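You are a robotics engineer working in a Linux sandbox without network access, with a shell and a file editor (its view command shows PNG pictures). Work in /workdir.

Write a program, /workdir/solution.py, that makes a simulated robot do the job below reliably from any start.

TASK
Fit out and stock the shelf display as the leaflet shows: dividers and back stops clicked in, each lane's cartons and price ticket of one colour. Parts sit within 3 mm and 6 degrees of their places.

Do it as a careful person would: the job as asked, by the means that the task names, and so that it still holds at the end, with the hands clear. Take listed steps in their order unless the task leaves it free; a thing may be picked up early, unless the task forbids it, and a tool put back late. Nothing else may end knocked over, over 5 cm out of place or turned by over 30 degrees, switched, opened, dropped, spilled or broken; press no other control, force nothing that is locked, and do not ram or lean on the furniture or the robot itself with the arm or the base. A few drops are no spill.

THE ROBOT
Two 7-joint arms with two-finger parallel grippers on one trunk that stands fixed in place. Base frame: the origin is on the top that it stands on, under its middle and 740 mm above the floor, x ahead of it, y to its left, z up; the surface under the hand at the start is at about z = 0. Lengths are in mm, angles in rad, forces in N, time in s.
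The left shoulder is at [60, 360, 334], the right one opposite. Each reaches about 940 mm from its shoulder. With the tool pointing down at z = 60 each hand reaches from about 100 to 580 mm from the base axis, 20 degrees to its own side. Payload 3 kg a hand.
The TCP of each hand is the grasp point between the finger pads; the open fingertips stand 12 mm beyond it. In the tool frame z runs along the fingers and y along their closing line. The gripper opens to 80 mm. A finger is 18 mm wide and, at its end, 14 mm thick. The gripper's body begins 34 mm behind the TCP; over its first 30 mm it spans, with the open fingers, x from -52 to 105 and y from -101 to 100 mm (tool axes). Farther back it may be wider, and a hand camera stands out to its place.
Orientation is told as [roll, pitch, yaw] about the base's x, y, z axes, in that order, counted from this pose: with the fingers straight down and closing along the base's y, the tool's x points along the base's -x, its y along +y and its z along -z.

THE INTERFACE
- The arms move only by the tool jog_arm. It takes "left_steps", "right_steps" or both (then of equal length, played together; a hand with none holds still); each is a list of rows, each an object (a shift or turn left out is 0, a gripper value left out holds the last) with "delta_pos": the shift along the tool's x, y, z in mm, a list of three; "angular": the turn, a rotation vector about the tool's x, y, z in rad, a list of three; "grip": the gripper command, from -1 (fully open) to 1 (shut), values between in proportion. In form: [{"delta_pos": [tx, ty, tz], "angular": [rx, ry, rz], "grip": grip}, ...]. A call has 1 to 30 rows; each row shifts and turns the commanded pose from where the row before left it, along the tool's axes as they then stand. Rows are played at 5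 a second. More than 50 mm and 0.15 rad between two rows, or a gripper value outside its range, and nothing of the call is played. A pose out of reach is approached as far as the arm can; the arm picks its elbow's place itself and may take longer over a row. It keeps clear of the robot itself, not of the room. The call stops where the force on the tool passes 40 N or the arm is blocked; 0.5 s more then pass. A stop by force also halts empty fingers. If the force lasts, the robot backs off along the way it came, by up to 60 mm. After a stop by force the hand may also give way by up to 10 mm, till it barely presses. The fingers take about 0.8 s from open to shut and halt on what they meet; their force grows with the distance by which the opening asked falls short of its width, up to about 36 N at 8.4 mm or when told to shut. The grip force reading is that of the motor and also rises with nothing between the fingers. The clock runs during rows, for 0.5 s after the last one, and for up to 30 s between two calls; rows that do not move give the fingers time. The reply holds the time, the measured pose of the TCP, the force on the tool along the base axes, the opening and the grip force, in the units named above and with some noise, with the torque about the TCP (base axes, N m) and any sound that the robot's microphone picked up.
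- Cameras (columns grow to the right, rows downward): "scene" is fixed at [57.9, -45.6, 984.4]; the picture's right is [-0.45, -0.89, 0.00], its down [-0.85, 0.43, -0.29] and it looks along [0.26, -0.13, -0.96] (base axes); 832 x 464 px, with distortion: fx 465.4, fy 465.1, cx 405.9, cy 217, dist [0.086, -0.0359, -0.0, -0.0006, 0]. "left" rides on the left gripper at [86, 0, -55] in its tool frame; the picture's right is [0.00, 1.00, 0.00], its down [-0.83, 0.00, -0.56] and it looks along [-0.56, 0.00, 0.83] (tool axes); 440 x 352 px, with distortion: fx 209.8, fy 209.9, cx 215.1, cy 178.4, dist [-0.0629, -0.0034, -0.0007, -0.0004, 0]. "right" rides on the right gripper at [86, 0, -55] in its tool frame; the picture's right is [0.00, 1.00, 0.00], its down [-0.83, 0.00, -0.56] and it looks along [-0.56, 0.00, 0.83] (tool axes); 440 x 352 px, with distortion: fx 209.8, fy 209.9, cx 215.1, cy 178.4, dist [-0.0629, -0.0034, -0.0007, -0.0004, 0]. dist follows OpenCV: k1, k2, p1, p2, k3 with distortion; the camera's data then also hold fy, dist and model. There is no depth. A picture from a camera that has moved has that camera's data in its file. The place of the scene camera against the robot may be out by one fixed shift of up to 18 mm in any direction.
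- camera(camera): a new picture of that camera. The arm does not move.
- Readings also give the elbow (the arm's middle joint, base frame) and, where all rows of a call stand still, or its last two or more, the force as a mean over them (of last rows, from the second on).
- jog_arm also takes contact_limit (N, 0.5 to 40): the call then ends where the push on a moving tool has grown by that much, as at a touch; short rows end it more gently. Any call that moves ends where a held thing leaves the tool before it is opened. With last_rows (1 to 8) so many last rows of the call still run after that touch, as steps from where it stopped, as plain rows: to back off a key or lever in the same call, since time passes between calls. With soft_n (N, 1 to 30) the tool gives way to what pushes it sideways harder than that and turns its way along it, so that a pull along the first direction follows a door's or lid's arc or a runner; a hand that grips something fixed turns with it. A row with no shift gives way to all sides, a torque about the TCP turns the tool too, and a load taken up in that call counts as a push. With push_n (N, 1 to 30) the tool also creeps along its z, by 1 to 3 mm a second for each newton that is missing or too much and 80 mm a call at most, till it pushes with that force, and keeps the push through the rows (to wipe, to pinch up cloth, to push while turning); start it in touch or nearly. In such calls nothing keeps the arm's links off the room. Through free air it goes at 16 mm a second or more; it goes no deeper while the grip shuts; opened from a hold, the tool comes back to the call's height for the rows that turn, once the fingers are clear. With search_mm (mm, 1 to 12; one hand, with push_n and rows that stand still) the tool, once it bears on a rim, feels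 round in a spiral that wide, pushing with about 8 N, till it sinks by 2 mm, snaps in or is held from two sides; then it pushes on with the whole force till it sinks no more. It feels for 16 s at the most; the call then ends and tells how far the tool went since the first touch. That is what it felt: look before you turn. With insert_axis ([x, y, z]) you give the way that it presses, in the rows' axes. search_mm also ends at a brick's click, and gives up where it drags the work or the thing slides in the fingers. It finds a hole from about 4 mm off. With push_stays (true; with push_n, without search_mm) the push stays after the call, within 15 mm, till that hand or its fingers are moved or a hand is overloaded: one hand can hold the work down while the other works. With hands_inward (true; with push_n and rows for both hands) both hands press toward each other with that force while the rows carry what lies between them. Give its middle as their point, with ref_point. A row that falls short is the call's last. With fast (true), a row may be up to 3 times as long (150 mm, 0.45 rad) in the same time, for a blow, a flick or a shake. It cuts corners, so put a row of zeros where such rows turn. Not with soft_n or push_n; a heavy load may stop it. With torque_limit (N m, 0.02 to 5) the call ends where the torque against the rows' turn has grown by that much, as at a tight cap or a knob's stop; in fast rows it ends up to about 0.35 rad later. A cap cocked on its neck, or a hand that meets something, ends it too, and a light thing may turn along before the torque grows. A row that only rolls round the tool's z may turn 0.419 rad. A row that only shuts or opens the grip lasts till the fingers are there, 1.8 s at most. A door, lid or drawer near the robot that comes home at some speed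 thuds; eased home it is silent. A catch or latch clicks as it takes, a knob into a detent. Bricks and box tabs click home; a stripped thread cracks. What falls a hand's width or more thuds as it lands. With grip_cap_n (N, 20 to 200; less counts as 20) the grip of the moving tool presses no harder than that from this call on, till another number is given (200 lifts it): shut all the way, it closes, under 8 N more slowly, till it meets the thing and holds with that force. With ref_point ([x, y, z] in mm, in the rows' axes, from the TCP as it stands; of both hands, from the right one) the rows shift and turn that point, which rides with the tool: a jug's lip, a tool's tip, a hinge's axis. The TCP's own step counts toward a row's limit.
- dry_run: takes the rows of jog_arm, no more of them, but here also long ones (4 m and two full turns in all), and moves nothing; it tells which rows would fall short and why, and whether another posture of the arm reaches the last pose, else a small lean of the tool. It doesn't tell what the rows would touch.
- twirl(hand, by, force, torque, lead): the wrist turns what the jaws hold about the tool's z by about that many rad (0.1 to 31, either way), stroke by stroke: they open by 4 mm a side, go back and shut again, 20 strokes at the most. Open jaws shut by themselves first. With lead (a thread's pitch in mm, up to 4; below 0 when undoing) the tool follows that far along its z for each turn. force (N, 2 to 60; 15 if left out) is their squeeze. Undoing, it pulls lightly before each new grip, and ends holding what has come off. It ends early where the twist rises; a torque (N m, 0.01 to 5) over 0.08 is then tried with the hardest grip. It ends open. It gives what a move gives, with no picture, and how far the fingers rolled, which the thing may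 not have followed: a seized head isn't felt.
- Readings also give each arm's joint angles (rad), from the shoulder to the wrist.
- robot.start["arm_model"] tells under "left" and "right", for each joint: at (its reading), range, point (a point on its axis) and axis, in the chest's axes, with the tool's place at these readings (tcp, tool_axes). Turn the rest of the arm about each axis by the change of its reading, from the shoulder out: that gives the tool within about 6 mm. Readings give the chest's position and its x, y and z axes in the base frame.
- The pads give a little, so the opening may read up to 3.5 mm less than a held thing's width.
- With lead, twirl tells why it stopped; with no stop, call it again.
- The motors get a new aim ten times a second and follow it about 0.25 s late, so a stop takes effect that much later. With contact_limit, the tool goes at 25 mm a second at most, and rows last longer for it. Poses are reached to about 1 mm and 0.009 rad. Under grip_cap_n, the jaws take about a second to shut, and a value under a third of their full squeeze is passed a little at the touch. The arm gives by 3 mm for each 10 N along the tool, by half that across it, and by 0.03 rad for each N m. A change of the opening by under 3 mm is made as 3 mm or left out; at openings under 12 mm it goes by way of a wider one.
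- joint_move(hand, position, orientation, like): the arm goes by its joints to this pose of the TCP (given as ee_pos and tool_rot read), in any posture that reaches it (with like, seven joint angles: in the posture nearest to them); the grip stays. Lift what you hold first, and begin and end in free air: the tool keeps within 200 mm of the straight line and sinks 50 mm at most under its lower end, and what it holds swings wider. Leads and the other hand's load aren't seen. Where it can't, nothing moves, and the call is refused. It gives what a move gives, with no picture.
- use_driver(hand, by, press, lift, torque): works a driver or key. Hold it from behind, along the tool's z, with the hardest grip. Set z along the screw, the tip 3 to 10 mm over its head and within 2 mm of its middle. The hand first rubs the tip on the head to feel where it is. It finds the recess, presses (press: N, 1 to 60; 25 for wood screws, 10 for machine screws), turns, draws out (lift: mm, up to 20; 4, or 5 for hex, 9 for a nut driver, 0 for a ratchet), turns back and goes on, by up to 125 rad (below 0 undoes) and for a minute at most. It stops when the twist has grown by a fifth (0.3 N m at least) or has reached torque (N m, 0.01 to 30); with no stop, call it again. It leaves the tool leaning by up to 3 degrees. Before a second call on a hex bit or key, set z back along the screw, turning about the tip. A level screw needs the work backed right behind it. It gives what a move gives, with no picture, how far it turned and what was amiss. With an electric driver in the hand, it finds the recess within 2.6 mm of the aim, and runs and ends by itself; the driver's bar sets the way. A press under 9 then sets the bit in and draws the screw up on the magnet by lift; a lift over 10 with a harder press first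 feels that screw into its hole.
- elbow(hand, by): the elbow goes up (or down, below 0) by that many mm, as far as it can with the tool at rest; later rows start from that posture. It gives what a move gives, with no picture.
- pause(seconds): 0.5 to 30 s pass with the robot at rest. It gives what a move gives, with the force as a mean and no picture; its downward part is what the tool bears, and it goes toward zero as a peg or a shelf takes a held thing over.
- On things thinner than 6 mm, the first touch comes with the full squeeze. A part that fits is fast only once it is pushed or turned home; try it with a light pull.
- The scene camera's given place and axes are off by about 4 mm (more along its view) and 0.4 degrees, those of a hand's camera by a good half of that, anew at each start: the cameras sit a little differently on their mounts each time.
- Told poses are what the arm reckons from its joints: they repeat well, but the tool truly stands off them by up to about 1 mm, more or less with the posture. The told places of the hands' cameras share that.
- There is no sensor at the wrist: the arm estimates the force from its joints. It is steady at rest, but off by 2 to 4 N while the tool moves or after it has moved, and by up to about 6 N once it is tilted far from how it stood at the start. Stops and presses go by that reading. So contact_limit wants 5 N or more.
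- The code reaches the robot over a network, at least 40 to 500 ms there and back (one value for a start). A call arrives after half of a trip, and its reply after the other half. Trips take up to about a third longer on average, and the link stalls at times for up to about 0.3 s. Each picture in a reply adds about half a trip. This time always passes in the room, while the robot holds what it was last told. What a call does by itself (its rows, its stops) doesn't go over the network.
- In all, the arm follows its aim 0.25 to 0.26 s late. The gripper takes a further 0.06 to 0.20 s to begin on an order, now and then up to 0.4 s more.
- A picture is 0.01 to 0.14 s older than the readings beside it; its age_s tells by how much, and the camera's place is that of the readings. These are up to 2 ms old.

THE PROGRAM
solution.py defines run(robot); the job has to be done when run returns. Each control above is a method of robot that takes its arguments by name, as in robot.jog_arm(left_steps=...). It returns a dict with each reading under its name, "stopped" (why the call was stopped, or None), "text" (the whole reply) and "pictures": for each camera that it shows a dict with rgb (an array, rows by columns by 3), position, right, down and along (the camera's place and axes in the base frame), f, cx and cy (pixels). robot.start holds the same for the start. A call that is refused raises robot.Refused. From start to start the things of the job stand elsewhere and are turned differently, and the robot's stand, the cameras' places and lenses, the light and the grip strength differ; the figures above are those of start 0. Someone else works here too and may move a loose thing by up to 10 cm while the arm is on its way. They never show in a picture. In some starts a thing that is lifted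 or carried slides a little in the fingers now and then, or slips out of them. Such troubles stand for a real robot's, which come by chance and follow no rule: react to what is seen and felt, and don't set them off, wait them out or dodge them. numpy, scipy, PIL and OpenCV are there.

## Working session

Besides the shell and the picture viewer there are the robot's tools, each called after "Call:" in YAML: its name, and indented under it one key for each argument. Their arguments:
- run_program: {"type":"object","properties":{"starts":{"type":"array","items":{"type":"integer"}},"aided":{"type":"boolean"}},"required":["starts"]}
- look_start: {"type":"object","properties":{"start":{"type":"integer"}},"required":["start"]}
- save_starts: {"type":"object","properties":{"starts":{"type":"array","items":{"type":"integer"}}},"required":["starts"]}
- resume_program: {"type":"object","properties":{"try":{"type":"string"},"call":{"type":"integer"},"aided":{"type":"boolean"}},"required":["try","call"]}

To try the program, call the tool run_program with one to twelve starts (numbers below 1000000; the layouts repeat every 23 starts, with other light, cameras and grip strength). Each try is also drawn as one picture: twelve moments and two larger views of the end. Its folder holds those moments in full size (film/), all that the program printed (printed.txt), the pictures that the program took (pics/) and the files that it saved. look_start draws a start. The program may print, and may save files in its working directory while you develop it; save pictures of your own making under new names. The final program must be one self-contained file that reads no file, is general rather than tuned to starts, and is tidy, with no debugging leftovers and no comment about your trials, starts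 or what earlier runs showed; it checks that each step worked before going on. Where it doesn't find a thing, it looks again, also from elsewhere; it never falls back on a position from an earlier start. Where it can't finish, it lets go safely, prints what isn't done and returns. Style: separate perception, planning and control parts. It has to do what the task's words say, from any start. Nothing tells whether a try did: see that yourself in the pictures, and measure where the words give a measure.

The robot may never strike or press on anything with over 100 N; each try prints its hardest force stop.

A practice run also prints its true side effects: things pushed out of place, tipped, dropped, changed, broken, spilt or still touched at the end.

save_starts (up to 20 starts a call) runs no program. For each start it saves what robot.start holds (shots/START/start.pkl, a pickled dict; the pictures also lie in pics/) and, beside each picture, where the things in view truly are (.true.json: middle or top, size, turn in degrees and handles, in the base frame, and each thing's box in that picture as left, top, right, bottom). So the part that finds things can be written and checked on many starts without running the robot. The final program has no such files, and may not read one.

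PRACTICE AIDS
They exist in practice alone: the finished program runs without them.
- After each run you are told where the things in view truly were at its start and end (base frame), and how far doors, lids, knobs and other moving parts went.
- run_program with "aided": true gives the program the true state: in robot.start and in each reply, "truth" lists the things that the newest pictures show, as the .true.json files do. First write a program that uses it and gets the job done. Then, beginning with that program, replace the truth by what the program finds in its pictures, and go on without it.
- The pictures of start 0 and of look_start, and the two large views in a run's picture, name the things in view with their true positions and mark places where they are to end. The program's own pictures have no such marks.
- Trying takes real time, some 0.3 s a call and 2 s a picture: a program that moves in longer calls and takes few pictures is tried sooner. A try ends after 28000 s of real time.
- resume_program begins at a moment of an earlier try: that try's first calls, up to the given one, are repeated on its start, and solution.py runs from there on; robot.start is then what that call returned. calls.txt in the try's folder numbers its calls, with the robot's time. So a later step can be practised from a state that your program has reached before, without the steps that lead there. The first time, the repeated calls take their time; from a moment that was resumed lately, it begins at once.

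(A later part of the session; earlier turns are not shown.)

```bash
cd /workdir && W=190 dev/tx.sh 42 42 228 256 | head -34; echo ...; W=190 dev/tx.sh 42 42 298 335 | head -30; grep -n "force" runs/042_start42/calls.txt | head -3 | cut -c1-200
```

```text
 228 473.3 ins [0.3 0.5 7.2] [1.6 -1.5 0.8] 
 229 474.9 ins [0.2 0.2 1.9] [0.8 -1.6 2.4] row 5 (left hand): touch 
 230 477.7 ins [0.3 0.1 1.4] [1.3 -0.5 7.9] {'push_n': 10} 
 231 480.4 ins [0.4 0.2 1.2] [0.3 2.1 16.3] {'push_n': 18} 
 232 483.1 ins [-0.1 0.4 0.2] [-2.3 6 27.8] {'push_n': 28} ['heard: snap']
 236 487.1 review back stop* [338.2 -205.3] [0.3 0.3 0 0 0 0.5] m0.47 n186 t1.0 v1 
 238 492.7 CARRY back stop [339.4 -267.3 25 -28.8 90.] -> [450.5 78.5 17 -45 90.] rest cost 11.8
 take left c0.6 w6 o13.0 tip[12 5 3.] lean0 n2 h140 q[0.9 0.6 0.3 1.6 -0.2 1 -2.4]
 leave left c0.5 w6 o20.0 tip[12 5 3.] lean0 n2 h140 q[0.2 0 0.5 2.4 -0 0.7 -3.3]
 242 514.9 locate5 back stop [339.4 -267.3] [2.8 0 3 0 -5 -0.] m0.37 n234 t1.0 v1 
 242 514.9 locate5 back stop [339.4 -267.3] [2.8 0 3 0 -5 -0.] m0.37 n234 t1.0 v1 
 242 514.9 SETBACK the back stop needs another grasp
 242 514.9 CARRY back stop [340.5 -271.3 25 -33.8 90.] -> [450.5 78.5 17 -45 90.] rest cost 12.5
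 take left c0.7 w6 o20.0 tip[12 5 3.] lean0 n2 h140 q[0.7 0.7 0.6 1.5 -0.4 1.1 0.8]
 leave left c0.4 w6 o20.0 tip[12 5 3.] lean0 n2 h140 q[0.6 0 0.1 2.4 -0 0.7 -0.1]
 245 542.1 locate5 back stop [340.5 -271.3] [-2.9 0 0.9 0 8.6 0.] m0.51 n226 t1.0 v1 
 245 542.1 locate5 back stop [340.5 -271.3] [-2.9 0 0.9 0 8.6 0.] m0.51 n226 t1.0 v1 
 245 542.1 SETBACK the back stop needs another grasp
 245 542.1 CARRY back stop [337.6 -270.4 25 -25.2 90.] -> [450.5 78.5 17 -45 90.] rest cost 15.6
 take right c4.5 w6 o20.0 tip[12 5 3.] lean0 n3 h140 q[1.5 0.6 -1.3 2.1 0.4 1.5 -2.8]
 leave right c0.4 w6 o20.0 tip[12 5 3.] lean0 n2 h140 q[0.4 0.3 0.4 2.1 -0.2 0.8 -1.4]
 248 571.8 PRINT refused 248 joint_move it found no way there; nothing moved [0 -0.9 0 2 0 1.2 0.]
 255 584.4 locate5 back stop [337.6 -270.4] [4 0 -2.1 0 -15.6 -0.] m0.37 n206 t0.6 v1 
 255 584.4 locate5 back stop [337.6 -270.4] [4 0 -2.1 0 -15.6 -0.] m0.37 n206 t0.6 v1 
 255 584.4 SETBACK the back stop needs another grasp
 255 584.4 CARRY back stop [342.1 -270.2 25 -40.8 90.] -> [430 29 17 180 90.] rest cost 15.9
 take right c3.3 w6 o11.0 tip[12 5 3.] lean15 n3 h140 q[0.6 -0.2 0.1 2.7 2.1 -0.4 -0.8]
 leave right c0.3 w6 o20.0 tip[12 5 3.] lean15 n2 h140 q[0.4 0.2 0.4 2.1 0.1 1 -2.4]
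...
 299 870.1 PRINT refused 299 joint_move it found no way there; nothing moved [0 -0.9 -0 2 0 1.2 0.]
 305 880.2 locate5 back stop [340.9 -271.4] [-1.4 0 1.6 -0 2.4 0.] m0.37 n215 t1.0 v1 
 305 880.2 locate5 back stop [340.9 -271.4] [-1.4 0 1.6 -0 2.4 0.] m0.37 n215 t1.0 v1 
 307 885.3 locate3 back stop [338.8 -271.9] [0.7 0 -0.2 0 -2.9 -0.] m0.34 n182 t1.0 v1 
 307 885.3 locate3 back stop [338.8 -271.9] [0.9 0 0.5 0 -1 -0.] m0.35 n399 t1.0 v2 
 310 889.6 jog [345.7 -280.8 51.7] [0.7 2.4 -0.5] row 3 (right hand): touch 
 311 890.5 SETBACK the fingers missed the back stop
 313 894.6 LOOK AGAIN [323 -297 25.] []
 332 929.6 UPDATE 3 [323 -297 25.]
 332 929.6 base [0.7 0.2 1.1 0 0 -0.] m0.61 n4467
 332 929.6 rack [0 0 0 0 0 0.] m0.59 n14
 332 929.6 tray [0 0.8 0.5 0 0 -0.] m0.69 n1447
 332 929.6 review back stop [340.1 -272.9] [-4 0 -5.1 0 7.6 0.] m0.43 n671 t0.9 v3 
 332 929.6 review divider* [304.4 -239.1] [-0.2 6 6.3 3.7 0.2 -0.] m0.89 n518 t0.0 v3 | true [-4.8 131.9 -6.3] dyaw 1 tilt 0/4
 332 929.6 review back stop* [338.2 -74.] [-0.1 0.3 0 0 0 1.2] m0.46 n271 t0.9 v3 
 332 929.6 review back stop* [338.4 -206.] [-0.2 0.6 0 0 0 0.6] m0.46 n477 t0.9 v3 
 332 929.6 CHANGED back stop [337.3 -267.7 20.2 -26.2 76.3] 
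 332 929.6 CHANGED divider [310.4 -238.8 13.3 -89.9 3.7] unseated | true [-4.8 131.9 -6.3] dyaw 1 tilt 0/4
 332 929.6 CARRY tray's clip [262.8 -476.3 8 -90.1 0.] -> [292.3 -459.3 8 -82.3 0.] rest cost 10.8
 take right c5.6 w10 o15.0 tip[0 0 2.] lean0 n3 h90 q[1 0.2 -1.4 2.6 -2.8 -0.5 -2.3]
 leave right c5.0 w10 o15.0 tip[0 0 2.] lean0 n3 h140 q[1 0.6 -1.5 2.3 0.5 1.5 0.6]
```

```bash
cd /workdir && cat src/e_zwatch.py
```

```text
# =============================================================================
# PERCEPTION: keeping up with what moves
# =============================================================================

FOUND = 0.3  # the least score of a part that is found anew
NEIGHBOURHOOD = 150.0
STRAYING = {FENCE: 1.8, TICKET: 2.0, CARTON: 2.3, HEADER: 4.2}  # a leaning part seems shifted as far as its top is
FREE_STANDING = [(STOP, "purple")] + [(CARTON, colour) for colour in LANE_COLOURS]


@dataclass
class Sighting(Fit):
    """A part's fit, how well the colours bear it out (0 for white parts), and a score from all the evidence."""
    tint: float
    score: float

    def is_above(self, match):
        return self.seen >= ENOUGH_EDGES and self.match >= match

    def is_below(self, match):
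        return self.seen >= ENOUGH_EDGES and self.match < match

    def is_gone(self):
        return self.is_below(0.25) and self.tint <= 0


class Watch:
    """Keeps what is known of the workplace in step with new pictures."""

    def __init__(self, place):
        self.place = place

    def locate(self, part, views, doubt, free=False, turned=np.eye(4)):
        """Fits a part near its known pose; only a `free` fit changes its height and its tilt."""
        kind, where, others = part.kind, part.pose @ turned, self.place.things([part])
        doubts = (doubt, doubt, 2 * doubt / kind.size[:2].max(), min(doubt, 4.0), *[min(doubt / 35, 0.12)] * 2)
        count = 6 if free else 3
        for _ in range(4 if free else 1):
            found = fit(part.edges, kind.boxes, where, views, doubts[:count], ALL_MOVES[:count], others)
            where, is_steady = found.pose, not differ(kind, where, found.pose, 1.0, 0.03)
            if is_steady:
                break
        where = right_way_up(views, part, where, others)
        tint = 0.0 if part.colour == "white" else agreement(views, kind, part.colour, where, others)
        trust = 0.64 if part.colour == "white" else ramp(tint, 0, 0.5)
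        match = found.match * (1 - 0.25 * (kind is TICKET) * ramp(where[2, 2], -0.3, -0.7))  # they seldom land on their heads
        return Sighting(where, match, found.seen, tint, trust * match * found.seen / (found.seen + 60))

    def review(self, part, views, doubt=1.5):
        """A sighting of a part as it is thought to rest, unless it is seen much better in some other way."""
        kind, near = part.kind, self.locate(part, views, doubt)
        ends = [np.eye(4)] + [kind.upside_down] * (kind is TICKET and not is_upright(part.pose))
        leans = (0.0, -0.22, 0.22) if kind in (FENCE, TICKET) else (0.0,)
        far = [self.locate(part, views, 2.5 if lean else 7.0, True, end @ pose(turn=rot_x(lean)))
               for end in ends for lean in leans]
        lead = 0.0 if differ(kind, part.pose, self.place.settled(kind, part.pose), 3.0, 0.25) else 0.15
        far = [one for one in far if one.beats(near, lead) and self.place.could_rest(part, one.pose)]
        return max(far, key=lambda one: one.match, default=near)

    def locate_board(self, board, views, doubt):
        """A board's pose as these pictures give it, its height included; None if they show that it is not there."""
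        place, where, fixed = self.place, self.place.boards[board], self.place.fixtures(board)
        if board is not BASE and not fixed:
            return where
        model, others = place.model(board), place.things([board] + fixed)
        near, far = (fit(*model, where, views, (by, by, by / 120, 0.8), LEVEL_MOVES, others) for by in (1.5, doubt))
        found = far if far.match > 1.15 * near.match else near
        if found.seen < 2 * ENOUGH_EDGES:
            return where
        if found.match < 0.3:
            return None
        place.move(board, found.pose)
        return found.pose

    def _find_board(self, board, views):
        """Looks all over for a board that someone has moved; a holder is known by the coloured parts in its clips."""
        place, before = self.place, self.place.boards[board]
        if board is BASE:
            return find_base(views)
        guesses = [where @ like @ inverse(part.pose) @ before for part in place.fixtures(board) if part.colour != "white"
                   for _, where in find_loose(views, part.kind, part.colour, part.kind.rests[:1], place.holder_height, Boxes())
                   for like in part.kind.likenesses]
        return find_holder(place.model(board), [guess for guess in guesses
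                                                if np.all(np.array(apart(before, guess)) < (150, 1.5))], views)

    def locate_held(self, part, held, view, lead):
        """A part's pose in the tool's frame. It counts as having slid down if that matches better by `lead`."""
        (x, y, z), tcp, where = view.tool[:3, :3].T, view.tool[:3, 3], view.tool @ held
        others = self.place.things()

        def fitted(guess, direction, *doubts):
            moves = np.array([[*direction, 0, 0, 0], [0, 0, 0, *y], [*np.cross(y, direction), 0, 0, 0], [*y, 0, 0, 0],
                              [0, 0, 0, *x], [0, 0, 0, *z]])
            return fit(part.edges, part.kind.boxes, guess, [view], (*doubts, 0.8, 0.012, 0.012), moves, others, tcp)

        across, down = unit(np.cross(y, apply(where, part.kind.middle) - view.eye)), unit(y * y[2] - Z)
        still = fitted(where, across, 1.5, 0.02, 0.9)
        if still.seen < ENOUGH_EDGES:
            return held
        slid = [fitted(shifted(where, by * down), down, 4.0, 0.15, 0.9) for by in (3, 10, 17)]
        slid.append(fitted(where, across, 3.0, 0.25, 1.5))
        slid = [one for one in slid if one.match > still.match + lead and one.beats(still, 0.0)
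                and part.kind.boxes.at(one.pose).distance(apply(view.tool, PAD_POINTS)).min() < 0]
        return inverse(view.tool) @ max(slid, key=lambda one: one.match, default=still).pose

    def locate_offered(self, part, where, view, giving):
        """The pose of a part that the other hand holds out."""
        return fit(part.edges, part.kind.boxes, where, [view], (3, 3, 0.03, 3, 0.03, 0.03), ALL_MOVES, giving).pose

    def surprises(self, view, point):
        """Spots near a point where a picture misses a free-standing part, or shows one where none is known."""
        place = self.place
        spots = [part.middle() for part in place.parts if (part.kind, part.colour) in FREE_STANDING and not part.seat
                 and is_near(part.middle(), point) and self.locate(part, [view], 4.0).is_gone()]
        known = Boxes.joined(part.boxes() for part in place.parts).grown(6.0)
        rest = view.without(known)
        known += (LEAFLET_BOXES.at(place.leaflet) + BASE_BULK.at(place.base) + FOOT_ROOM).grown(15.0)
        for _, colour in FREE_STANDING:
            patches = cv2.morphologyEx((rest.votes(colour) > 0.8).astype(np.uint8), cv2.MORPH_OPEN, np.ones((7, 7)))
            _, _, stats, centres = cv2.connectedComponentsWithStats(patches)
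            for area, centre in zip(stats[1:, cv2.CC_STAT_AREA], centres[1:]):
                spot = view.at_height(centre, 30.0)
                size = area * (np.linalg.norm(spot - view.eye) / view.focal[0]) ** 2
                if (size > 700 and is_near(spot, point) and place.is_open_ground(spot)
                        and not known.blocks(view.eye, spot[None])[0]):
                    spots.append(spot)
        return spots

    def update(self, views, point):
        """Goes by pictures from several sides of a point: finds the boards and the parts there anew."""
        place = self.place
        for board, before in list(place.boards.items()):
            if self.locate_board(board, views, 8.0) is None and (where := self._find_board(board, views)) is not None:
                place.move(board, where)
                place.homes[board] = place.boards[board] @ inverse(before) @ place.homes[board]
        sightings = {part: self.review(part, views, 6.0 if part.is_loose() else 1.5)
                     for part in place.parts if is_near(part.middle(), point, 90.0)}
        for part, found in sightings.items():
            if found.is_above(0.45):
                self._accept(part, found.pose, not is_near(part.middle(), point) or found.seen < 2 * ENOUGH_EDGES)
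        doubtful = {part: found for part, found in sightings.items() if found.is_gone() or found.is_below(due_match(part))}
        unseen = [part for part in place.parts if (part.kind, part.colour) in FREE_STANDING and not part.seat
                  and not (part in sightings and sightings[part].seen >= ENOUGH_EDGES)]
        for part in self._search(views, doubtful, unseen):
            if part in doubtful and doubtful[part].is_gone() and doubtful[part].is_below(0.15):
                place.lose(part)

    def _accept(self, part, where, is_rough=False):
        """Notes a part where it is seen; one that needs no click and stands well within an open seat counts as seated."""
        place, kind = self.place, part.kind
        if part.seat and not has_strayed(kind, part.pose, where, is_rough):
            return
        settled = place.settled(kind, where)
        place.note(part, where if differ(kind, where, settled, 1.8, 0.06) else settled)
        for seat in [] if kind.clicks else place.open_seats(SEATS):
            home = place.base @ seat.pose
            if part in place.candidates(seat) and not differ(kind, home, where, 0.8 * STRAYING[kind], 0.06):
                place.note(part, home, seat)

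    def _search(self, views, doubtful, unseen):
        """Looks for lost, doubtful and unseen parts wherever no other is known; returns those that were not found."""
        place, sought = self.place, self.place.lost + list(doubtful) + unseen
        for kind, colour in sorted({(part.kind, part.colour) for part in sought}, key=lambda one: (-one[0].size.sum(), one[1])):
            owners = [part for part in sought if (part.kind, part.colour) == (kind, colour)]
            may_have_fallen = any(part not in unseen for part in owners)
            for score, where in Watch(place.without(doubtful))._strangers(views, kind, colour, may_have_fallen)[:len(owners)]:
                part = min(owners, key=lambda one: misplacement(kind, one.pose, where)[0] + 500 * (one in unseen))
                if score > max(1.3 * doubtful[part].score if part in doubtful else 0.0, FOUND + 0.1 * (part in unseen)):
                    owners.remove(part)
                    sought.remove(part)
                    self._accept(part, where)
        return sought

    def _strangers(self, views, kind, colour, may_have_fallen):
        """Scores and poses of the parts of a kind that the pictures show besides the known ones, the surest first."""
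        place = self.place
        alike = Boxes.joined(part.boxes() for part in place.parts if part.colour == colour).grown(2.0)
        masked = [view.without(alike + LEAFLET_TILES.at(place.leaflet) if colour == "white" else alike) for view in views]
        flat = [where for _, where in find_loose(masked, kind, colour, kind.rests, place.floor_at, place.things())[:4]]
        found = [self.review(Part(kind, colour, where), views) for where in flat + place.sockets(kind) * may_have_fallen]
        for spot in likely_spots(masked, colour, place.is_open_ground(MAP_POINTS)) if may_have_fallen else ():
            found += [self.review(Part(kind, colour, where), views) if kind is TICKET else
                      self.locate(Part(kind, colour, where), views, 4.0, free=True)
                      for where in tumbled_poses(masked, kind, colour, spot, place.solid())]
        stranger = Part(kind, colour, None)
        return separate([(one.score, one.pose) for one in found
                         if place.could_rest(stranger, one.pose) and place.is_open_ground(apply(one.pose, kind.middle))], kind)


def right_way_up(views, part, where, others):
    """A block's outline leaves open which end is its top: the upper one, unless its print tells otherwise."""
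    kind = part.kind
    if len(kind.likenesses) == 1 or kind is TICKET:
        return where
    lead = print_lead(views, kind, part.colour, where, others) if kind.heading and abs(where[2, 2]) < 0.9 else where[2, 2]
    return where @ kind.upside_down if lead < -0.02 else where


def due_match(part):
    """How well a part should match to be trusted where it is; white parts and stops show poorly in their sockets."""
    if part.is_loose():
        return 0.45
    return 0.0 if part.colour == "white" or part.kind is STOP else 0.3 if part.seat else 0.45


def is_near(spot, point, more=0.0):
    return np.linalg.norm((spot - point)[:2]) < NEIGHBOURHOOD + more


def has_strayed(kind, home, where, is_rough):
    """Whether a part that is seen at this pose has left its place, or leans in it."""
    return differ(kind, home, where, *((4.2, 0.14) if is_rough or kind.clicks else (STRAYING[kind], 0.09)))


def differ(kind, a, b, distance, angle):
    """Whether two poses of a part lie farther apart than this."""
    return bool(np.any(np.array(misplacement(kind, a, b)) > (distance, angle)))
```

```bash
cd /workdir && cat > /tmp/t5.py <<'E'
exec(open('dev/load.py').read())
R=Run((42,42)); W=R.place(238); part=[p for p in W.parts if p.kind is STOP and not p.seat]; print([P(p.pose) for p in part]); part=part[0]
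ims=[]
for c in R.calls(3,24)+[242,245,255,305,307]:
    v=R.view(c); px=v.pixels(part.middle())
    if 20<px[0]<420 and 20<px[1]<330:
        ims.append(cropat(v,part.middle(),r=40,sc=3,text=c,trs=[Traces(v,part.edges.at(part.pose),part.boxes(),3)] if c in(242,) else ()))
save(ims,5)
import json
for f in glob.glob('shots/19/pics/*.true.json'):
    for t in json.load(open(f)):
        if 'stop' in t['name']: print(t['centre'],t['yaw'],t.get('tilt'))
E
python3 /tmp/t5.py; grep -E "CARRY back stop" runs/032_start19/trace.txt | cut -c1-130; W=150 dev/tx.sh 42 42 0 40 | head; python3 - <<'E'
import pickle
for e in pickle.load(open('/workdir/runs/042_start42/log.pkl','rb')):
    if e[3].get('stopped') and 'touch' not in e[3]['stopped'] and 'sank' not in e[3]['stopped']: print(e[0],e[1],e[3]['stopped'][:150])
E
```

```text
[array([ 339.4, -267.3,   25. ,  -28.8,   90. ])]
 157  294.0 CARRY back stop [ 326.7 -402.9    8.   -90.7    0. ] -> [338.3 -74.6   7.  -89.9   0. ] seat  cost 2.6
 192  360.8 CARRY back stop [ 326.7 -478.4    8.   -91.     0. ] -> [ 338.  -206.1    7.   -89.8    0. ] seat  cost 3.9
 228  420.2 CARRY back stop [ 338.8 -270.1   25.   -28.1   90. ] -> [ 450.5   48.5   17.  -135.    90. ] rest  cost 11.7
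 236  447.7 CARRY back stop [ 340.2 -273.1   25.   -36.    90. ] -> [ 450.5   48.5   17.  -135.    90. ] rest  cost 14.5
 303  613.8 CARRY back stop [ 337.6 -268.    19.3  -26.6   77.1] -> [189.  -6.  17. -90.  90.] rest  cost 17.5
 332  691.1 CARRY back stop [189.  -6.  17. -90.  90.] -> [ 338.2 -140.8    7.   -89.8    0. ] seat HANDOVER cost 7.7
 24 37.6 SURVEYED ('blue', 'orange', 'green') 20 [303.9 -139.2 0 -90.1 0.]
 24 37.6 CARRY divider [199 216.3 8 -109 0.] -> [304 -40.2 7 -90.1 0.] seat cost 2.9
 take right c1.2 w7 o21.0 tip[0 28 33.] lean15 n2 h140 q[1 0.3 0.2 2 0.3 0.9 1.4]
 leave right c0.7 w7 o21.0 tip[0 28 33.] lean15 n2 h140 q[0.5 -0.1 0.3 2.5 0.3 1 0.6]
 28 76.8 locate5 divider [199 216.3] [1.5 -0.3 0 0 0 -0.1] m0.96 n100 t0.0 v1 | true [0.8 0 0.] dyaw 0 tilt 0/0
 28 76.8 locate5 divider [199 216.3] [1.5 -0.3 0 0 0 -0.1] m0.96 n100 t0.0 v1 | true [0.8 0 0.] dyaw 0 tilt 0/0
 30 83.4 locate3 divider [198.2 215.] [-0.3 -0.4 0 0 0 0.1] m0.94 n100 t0.0 v1 | true [1.1 -0.4 0.] dyaw -0 tilt 0/0
 30 83.4 locate3 divider [198.2 215.] [-0.3 -0.3 0 0 0 0.1] m0.93 n200 t0.0 v2 | true [1.1 -0.3 0.] dyaw -0 tilt 0/0
 35 89.9 shut 6.8 32.4 [-0.4 1.4 0.6] 
47 jog_arm stopped in row 4 (right hand): the force on the tool changed by as much as was asked; the commanded pose now lies on the row's line, as far along as t
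56 jog_arm stopped in row 5 (right hand): the force on the tool changed by as much as was asked; the commanded pose now lies on the row's line, as far along as t
86 jog_arm stopped in row 8 (right hand): the force on the tool changed by as much as was asked; the commanded pose now lies on the row's line, as far along as t
117 jog_arm stopped in row 8 (left hand): the force on the tool changed by as much as was asked; the commanded pose now lies on the row's line, as far along as th
150 jog_arm stopped in row 2 (right hand): the force on the tool changed by as much as was asked; the commanded pose now lies on the row's line, as far along as t
159 jog_arm stopped in row 5 (right hand): the force on the tool changed by as much as was asked; the commanded pose now lies on the row's line, as far along as t
194 jog_arm stopped in row 6 (left hand): the force on the tool changed by as much as was asked; the commanded pose now lies on the row's line, as far along as th
229 jog_arm stopped in row 5 (left hand): the force on the tool changed by as much as was asked; the commanded pose now lies on the row's line, as far along as th
310 jog_arm stopped in row 3 (right hand): the force on the tool changed by as much as was asked; the commanded pose now lies on the row's line, as far along as t
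348 jog_arm stopped in row 19 (right hand): the force on the tool passed its limit at 65 N (the readings are from after the stop); the commanded pose is now the m
384 jog_arm stopped in row 3 (left hand): the force on the tool changed by as much as was asked; the commanded pose now lies on the row's line, as far along as th
415 jog_arm stopped in row 6 (left hand): the force on the tool changed by as much as was asked; the commanded pose now lies on the row's line, as far along as th
443 jog_arm stopped in row 8 (left hand): the force on the tool changed by as much as was asked; the commanded pose now lies on the row's line, as far along as th
474 jog_arm stopped in row 9 (left hand): the force on the tool changed by as much as was asked; the commanded pose now lies on the row's line, as far along as th
511 jog_arm stopped in row 8 (left hand): the force on the tool changed by as much as was asked; the commanded pose now lies on the row's line, as far along as th
538 jog_arm stopped in row 9 (left hand): the force on the tool changed by as much as was asked; the commanded pose now lies on the row's line, as far along as th
579 jog_arm stopped in row 9 (right hand): the force on the tool changed by as much as was asked; the commanded pose now lies on the row's line, as far along as t
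619 jog_arm stopped in row 8 (right hand): the force on the tool changed by as much as was asked; the commanded pose now lies on the row's line, as far along as t
627 jog_arm stopped in row 6 (right hand): the force on the tool changed by as much as was asked; the commanded pose now lies on the row's line, as far along as t
661 jog_arm stopped in row 4 (right hand): the force on the tool changed by as much as was asked; the commanded pose now lies on the row's line, as far along as t
697 jog_arm stopped in row 4 (left hand): the force on the tool changed by as much as was asked; the commanded pose now lies on the row's line, as far along as th
732 jog_arm stopped in row 3 (right hand): the force on the tool changed by as much as was asked; the commanded pose now lies on the row's line, as far along as t
781 jog_arm stopped in row 4 (left hand): the force on the tool changed by as much as was asked; the commanded pose now lies on the row's line, as far along as th
801 joint_move stopped (left hand): the held thing left the tool; the commanded pose is now the measured one
870 jog_arm stopped in row 3 (right hand): the force on the tool changed by as much as was asked; the commanded pose now lies on the row's line, as far along as t
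905 jog_arm stopped in row 5 (left hand): the force on the tool changed by as much as was asked; the commanded pose now lies on the row's line, as far along as th
944 jog_arm stopped in row 4 (right hand): the force on the tool changed by as much as was asked; the commanded pose now lies on the row's line, as far along as t
980 jog_arm stopped in row 4 (left hand): the force on the tool changed by as much as was asked; the commanded pose now lies on the row's line, as far along as th
1029 jog_arm stopped in row 8 (left hand): the force on the tool changed by as much as was asked; the commanded pose now lies on the row's line, as far along as th
1058 jog_arm stopped in row 6 (left hand): the force on the tool changed by as much as was asked; the commanded pose now lies on the row's line, as far along as th
1089 jog_arm stopped in row 9 (left hand): the force on the tool changed by as much as was asked; the commanded pose now lies on the row's line, as far along as th
1119 jog_arm stopped in row 8 (left hand): the force on the tool changed by as much as was asked; the commanded pose now lies on the row's line, as far along as th
1154 jog_arm stopped in row 6 (right hand): the force on the tool changed by as much as was asked; the commanded pose now lies on the row's line, as far along as t
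1199 jog_arm stopped in row 15 (left hand): the force on the tool changed by as much as was asked; the commanded pose now lies on the row's line, as far along as tTraceback (most recent call last):
  File "/tmp/t5.py", line 12, in <module>
    if 'stop' in t['name']: print(t['centre'],t['yaw'],t.get('tilt'))
                 ~^^^^^^^^
TypeError: string indices must be integers, not 'str'
```

View /tmp/v.png

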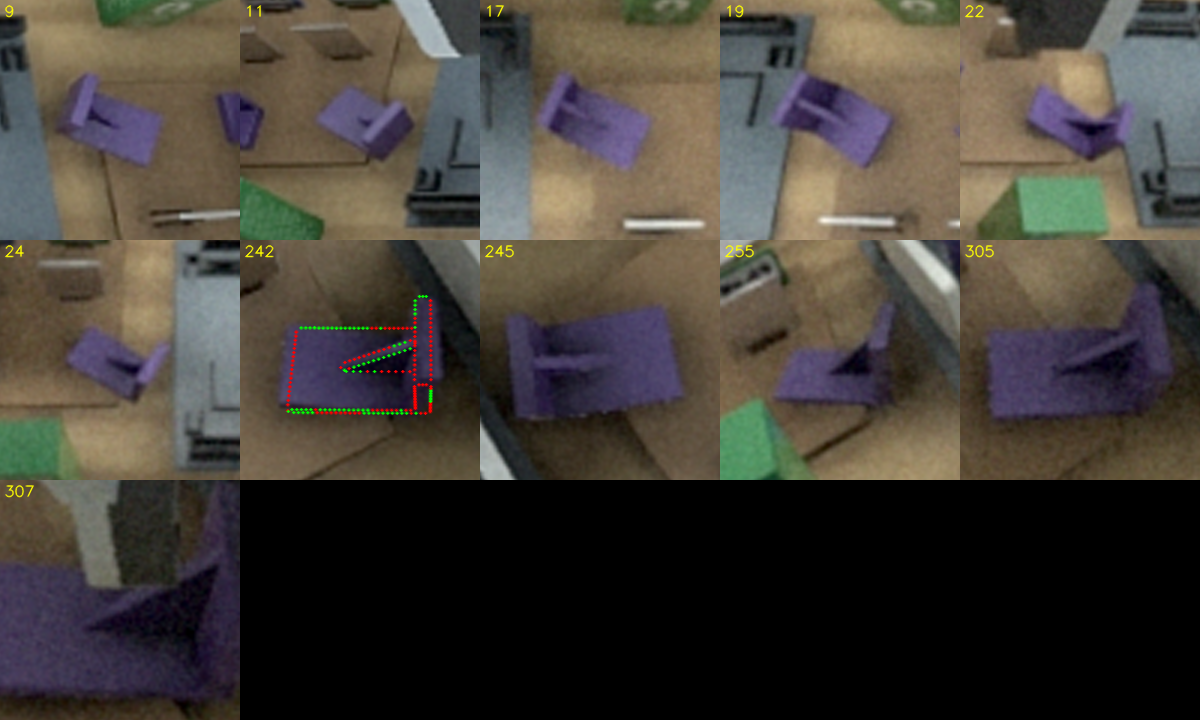

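```bash
cd /workdir && W=150 dev/tx.sh 42 42 36 68 ; echo; W=150 dev/tx.sh 42 42 140 170 'take\|leave'; echo; W=150 dev/tx.sh 42 42 333 352 'take\|leave'; echo;  W=150 dev/tx.sh 42 42 610 640 'take\|leave';  grep "Not done" runs/042_start*/trace.txt
```

```text
 41 99.7 held [0 0.3 0 -0 -0 0.2] [0.58, 0.41, 0.37, 0.59] | true [1.4 0.6 -0.1] dyaw 0 tilt 0/0
 41 99.7 base [1.3 0.7 -0.6 0 0 0.] m0.69 n1124
 43 107.4 held [-0 0 0.1 -0 -0.2 -0.] [0.77, 0.69, 0.59, 0.79] | true [1.4 0.7 -0.2] dyaw 0 tilt 0/0
 43 107.4 base [0.3 0.4 -0.5 0 0 0.] m0.72 n770
 46 111.1 ins [-0.5 0.3 12.2] [0.2 2.1 -0.3] 
 47 112.6 ins [-0.7 0.2 10.3] [-0.4 1.9 0.7] row 4 (right hand): touch 
 48 130.0 ins [-3 -1.8 7.2] [-7 -8 9.5] {'push_n': 10, 'search_mm': 3} 
 49 131.1 ins [-2.3 0.1 7.2] [-6.3 -5.3 8.1] 
 50 133.8 ins [-2 0.8 7.3] [-6 -5.7 15.6] {'push_n': 18} 
 51 136.5 ins [-2.2 0.9 7.2] [-8.7 -8.3 27.7] {'push_n': 28} 
 52 139.2 ins [-0.6 1 7.] [-2.4 -2.4 31.3] {'push_n': 30.0} 
 53 140.2 ins [-1.1 1 6.9] [0.2 -0.4 30.] 
 54 142.9 ins [-1.1 1 6.9] [0.9 -0.6 27.5] {'push_n': 30.0} 
 55 144.0 ins [-1 1 6.8] [0.9 1.6 29.5] 
 56 145.8 ins [-0.7 0.7 6.8] [-0.6 1.9 -0.6] row 5 (right hand): touch 
 57 146.7 ins [-0.8 0.8 6.8] [-0.8 1.5 -0.1] 
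 61 150.3 review divider* [305.1 -41.8] [-1 -0 0 0 0 0.2] m0.76 n100 t0.0 v1 | true [4 0.8 5.] dyaw -0 tilt 4/0
 63 155.8 CARRY divider [184 172.8 8 -109 0.] -> [305 -107.8 7 -90 0.] seat cost 1.9
 take right c0.5 w7 o21.0 tip[0 9 31.] lean0 n2 h140 q[1 0.2 0.4 2.2 -0.1 0.8 -1.4]
 leave right c1.3 w7 o21.0 tip[0 9 31.] lean0 n2 h140 q[0.7 -0.4 0.1 2.8 0 0.7 -2.4]
 66 160.5 locate5 divider [184 172.8] [1.4 1 0 0 0 -0.] m0.91 n136 t0.0 v1 | true [0.5 0.9 0.] dyaw 0 tilt 0/0
 66 160.5 locate5 divider [184 172.8] [1.4 1 0 0 0 -0.] m0.91 n136 t0.0 v1 | true [0.5 0.9 0.] dyaw 0 tilt 0/0
 68 167.2 locate3 divider [184.5 171.1] [-0 -0.2 0 0 0 -0.] m0.93 n136 t0.0 v1 | true [0.7 0.8 0.] dyaw 0 tilt 0/0
 68 167.2 locate3 divider [184.5 171.1] [-0 -0.1 0 0 0 -0.] m0.92 n272 t0.0 v2 | true [0.6 0.8 0.] dyaw 0 tilt 0/0

 144 307.0 held [-0 0.4 -0 -0 0 0.2] [0.6, 0.55, 0.44, 0.59] 
 144 307.0 base [-0.3 -0.3 -0.2 0 0 -0.] m0.67 n1396
 146 314.9 held [-0 0 0 0 -0.1 -0.] [0.81, 0.74, 0.6, 0.82] | true [-0.5 131.6 -18.2] dyaw 0 tilt 0/0
 146 314.9 base [-0.2 0.3 -0.2 0 0 0.1] m0.75 n828
 149 318.5 ins [0.1 0.5 11.6] [-0.4 1.4 -1.3] 
 150 319.7 ins [0.4 0.9 10.2] [-0.3 0.7 -0.7] row 2 (right hand): touch 
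 151 328.2 ins [2.5 4 7.9] [-0.7 4.5 -0.3] {'push_n': 10, 'search_mm': 3} row 10 (right hand): it sank and bears again, or is held from two sides; the
 152 329.4 ins [1 0.9 8.] [-0.3 1.8 -0.1] 
 153 332.1 ins [0.8 1.4 7.5] [-7.1 0.5 15.5] {'push_n': 18} 
 154 334.8 ins [0.8 1.3 7.5] [-9.2 3.3 25.1] {'push_n': 28} 
 155 337.5 ins [0.7 1.3 7.4] [-2.3 0.5 28.7] {'push_n': 30.0} 
 156 338.4 ins [0.4 1.3 7.4] [-0.9 -0.6 27.6] 
 157 341.2 ins [0.5 1.3 7.4] [-1.1 -0.8 31.1] {'push_n': 30.0} 
 158 342.1 ins [0.6 1.3 7.4] [2.1 -0.4 30.] 
 159 343.8 ins [0.3 1 7.5] [-0.4 2.5 -1.2] row 5 (right hand): touch 
 160 344.7 ins [0.3 1.1 7.6] [-0.2 2.6 -1.3] 
 164 348.4 review divider* [304.6 -239.] [0.4 -0 0 0 0 0.1] m0.75 n100 t0.0 v1 | true [0.4 132.3 0.] dyaw -0 tilt 0/0
 166 353.9 CARRY back stop [326.1 -401.5 8 -91 0.] -> [338.5 -73.9 7 -90 0.] seat cost 2.8

 338 957.5 tray [1 -0.2 0 0 0 -0.] m0.76 n567
 340 962.7 tray [0.2 0 0.1 0 0 -0.1] m0.71 n399
 347 971.7 shut 10.1 32.1 [0.9 -1 -0.3] 
 348 976.1 jog [288.8 -463.2 21.1] [-1.6 5.1 4.8] row 19 (right hand): the force on the tool passed its limit at 65 N (the readings are from after the

 611 1495.3 held [-0.2 0.2 -0.1 -0 -0.1 0.] [0.66, 0.6, 0.53, 0.7] | true [2 0.3 0.7] dyaw -0 tilt 1/0
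 611 1495.3 base [0.4 -0 -0.3 0 0 0.1] m0.71 n1553
 613 1501.6 held [-0 0 -0.1 -0 0.1 -0.] [0.71, 0.64, 0.56, 0.72] | true [2.2 0.5 0.1] dyaw -0 tilt 1/0
 613 1501.6 base [0.1 0.2 0.1 0 0 -0.1] m0.65 n1202
 618 1509.2 ins [-0.6 0 11.5] [-0.4 1.5 -1.3] 
 619 1511.5 ins [-0 -1.9 2.9] [-2.5 1.1 -0.2] row 8 (right hand): touch 
 620 1514.2 ins [-0.4 -2 2.8] [-7.6 -1.7 12.5] {'push_n': 10} 
 621 1516.9 ins [-0.4 -1.9 2.8] [-6.8 -0.2 15.1] {'push_n': 18} 
 622 1519.6 ins [-0.5 -1.9 2.7] [-6.9 -2.6 28.7] {'push_n': 28} 
 623 1522.3 ins [-0.3 -2 2.6] [-0.9 0.6 27.6] {'push_n': 30.0} 
 624 1523.2 ins [-0.3 -2 2.6] [-6 0.2 27.9] 
 625 1526.0 ins [-0.3 -2 2.6] [-2.9 1.3 30.2] {'push_n': 30.0} 
 626 1526.9 ins [-0.3 -2 2.5] [-6.5 -0.2 30.2] 
 627 1529.0 ins [0.7 -1.6 3.1] [-2.2 3.2 0.7] row 6 (right hand): touch 
 628 1529.9 ins [0.8 -1.6 3.] [-5.8 4.9 2.6] 
 632 1534.5 review divider* [303.4 -41.9] [-0 0.1 0 0 0 0.] m0.94 n100 t0.0 v1 | true [1.4 0.8 1.] dyaw -0 tilt 1/0
 634 1539.2 CARRY blue carton [474.4 -331.2 0 118.7 0.] -> [301.1 -74.9 7 -89.8 0.] seat cost 2.1
 638 1548.5 locate5 blue carton [474.4 -331.2] [-0.1 0 0 0 0 -0.5] m0.72 n143 t1.0 v1 | true [1.6 0.3 0.] dyaw -0 tilt 0/0
 638 1548.5 locate5 blue carton [474.4 -331.2] [-0.1 0 0 0 0 -0.5] m0.72 n143 t1.0 v1 | true [1.6 0.3 0.] dyaw -0 tilt 0/0
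 640 1555.7 locate3 blue carton [474.4 -331.3] [-0.6 -0.2 0 0 0 0.] m0.76 n143 t1.0 v1 | true [1.1 0.7 0.] dyaw -0 tilt 0/0
 640 1555.7 locate3 blue carton [474.4 -331.3] [-0.3 -0.2 0 0 0 -0.] m0.73 n286 t1.0 v2 | true [1.3 0.5 0.] dyaw -0 tilt 0/0
runs/042_start104/trace.txt:1185 2191.1 PRINT Not done: the divider at [99.  0.] on the base.
runs/042_start42/trace.txt:1235 2764.4 PRINT Not done: the back stop at [ 0. 34.] on the base.
runs/042_start44/trace.txt: 894 1987.0 PRINT Not done: the ticket at [ 66. -88.] on the base.
runs/042_start44/trace.txt: 894 1987.0 PRINT Not done: the header at [ 0. 86.] on the base.
runs/042_start46/trace.txt: 896 1962.9 PRINT Not done: the back stop at [ 0. 34.] on the base.
```

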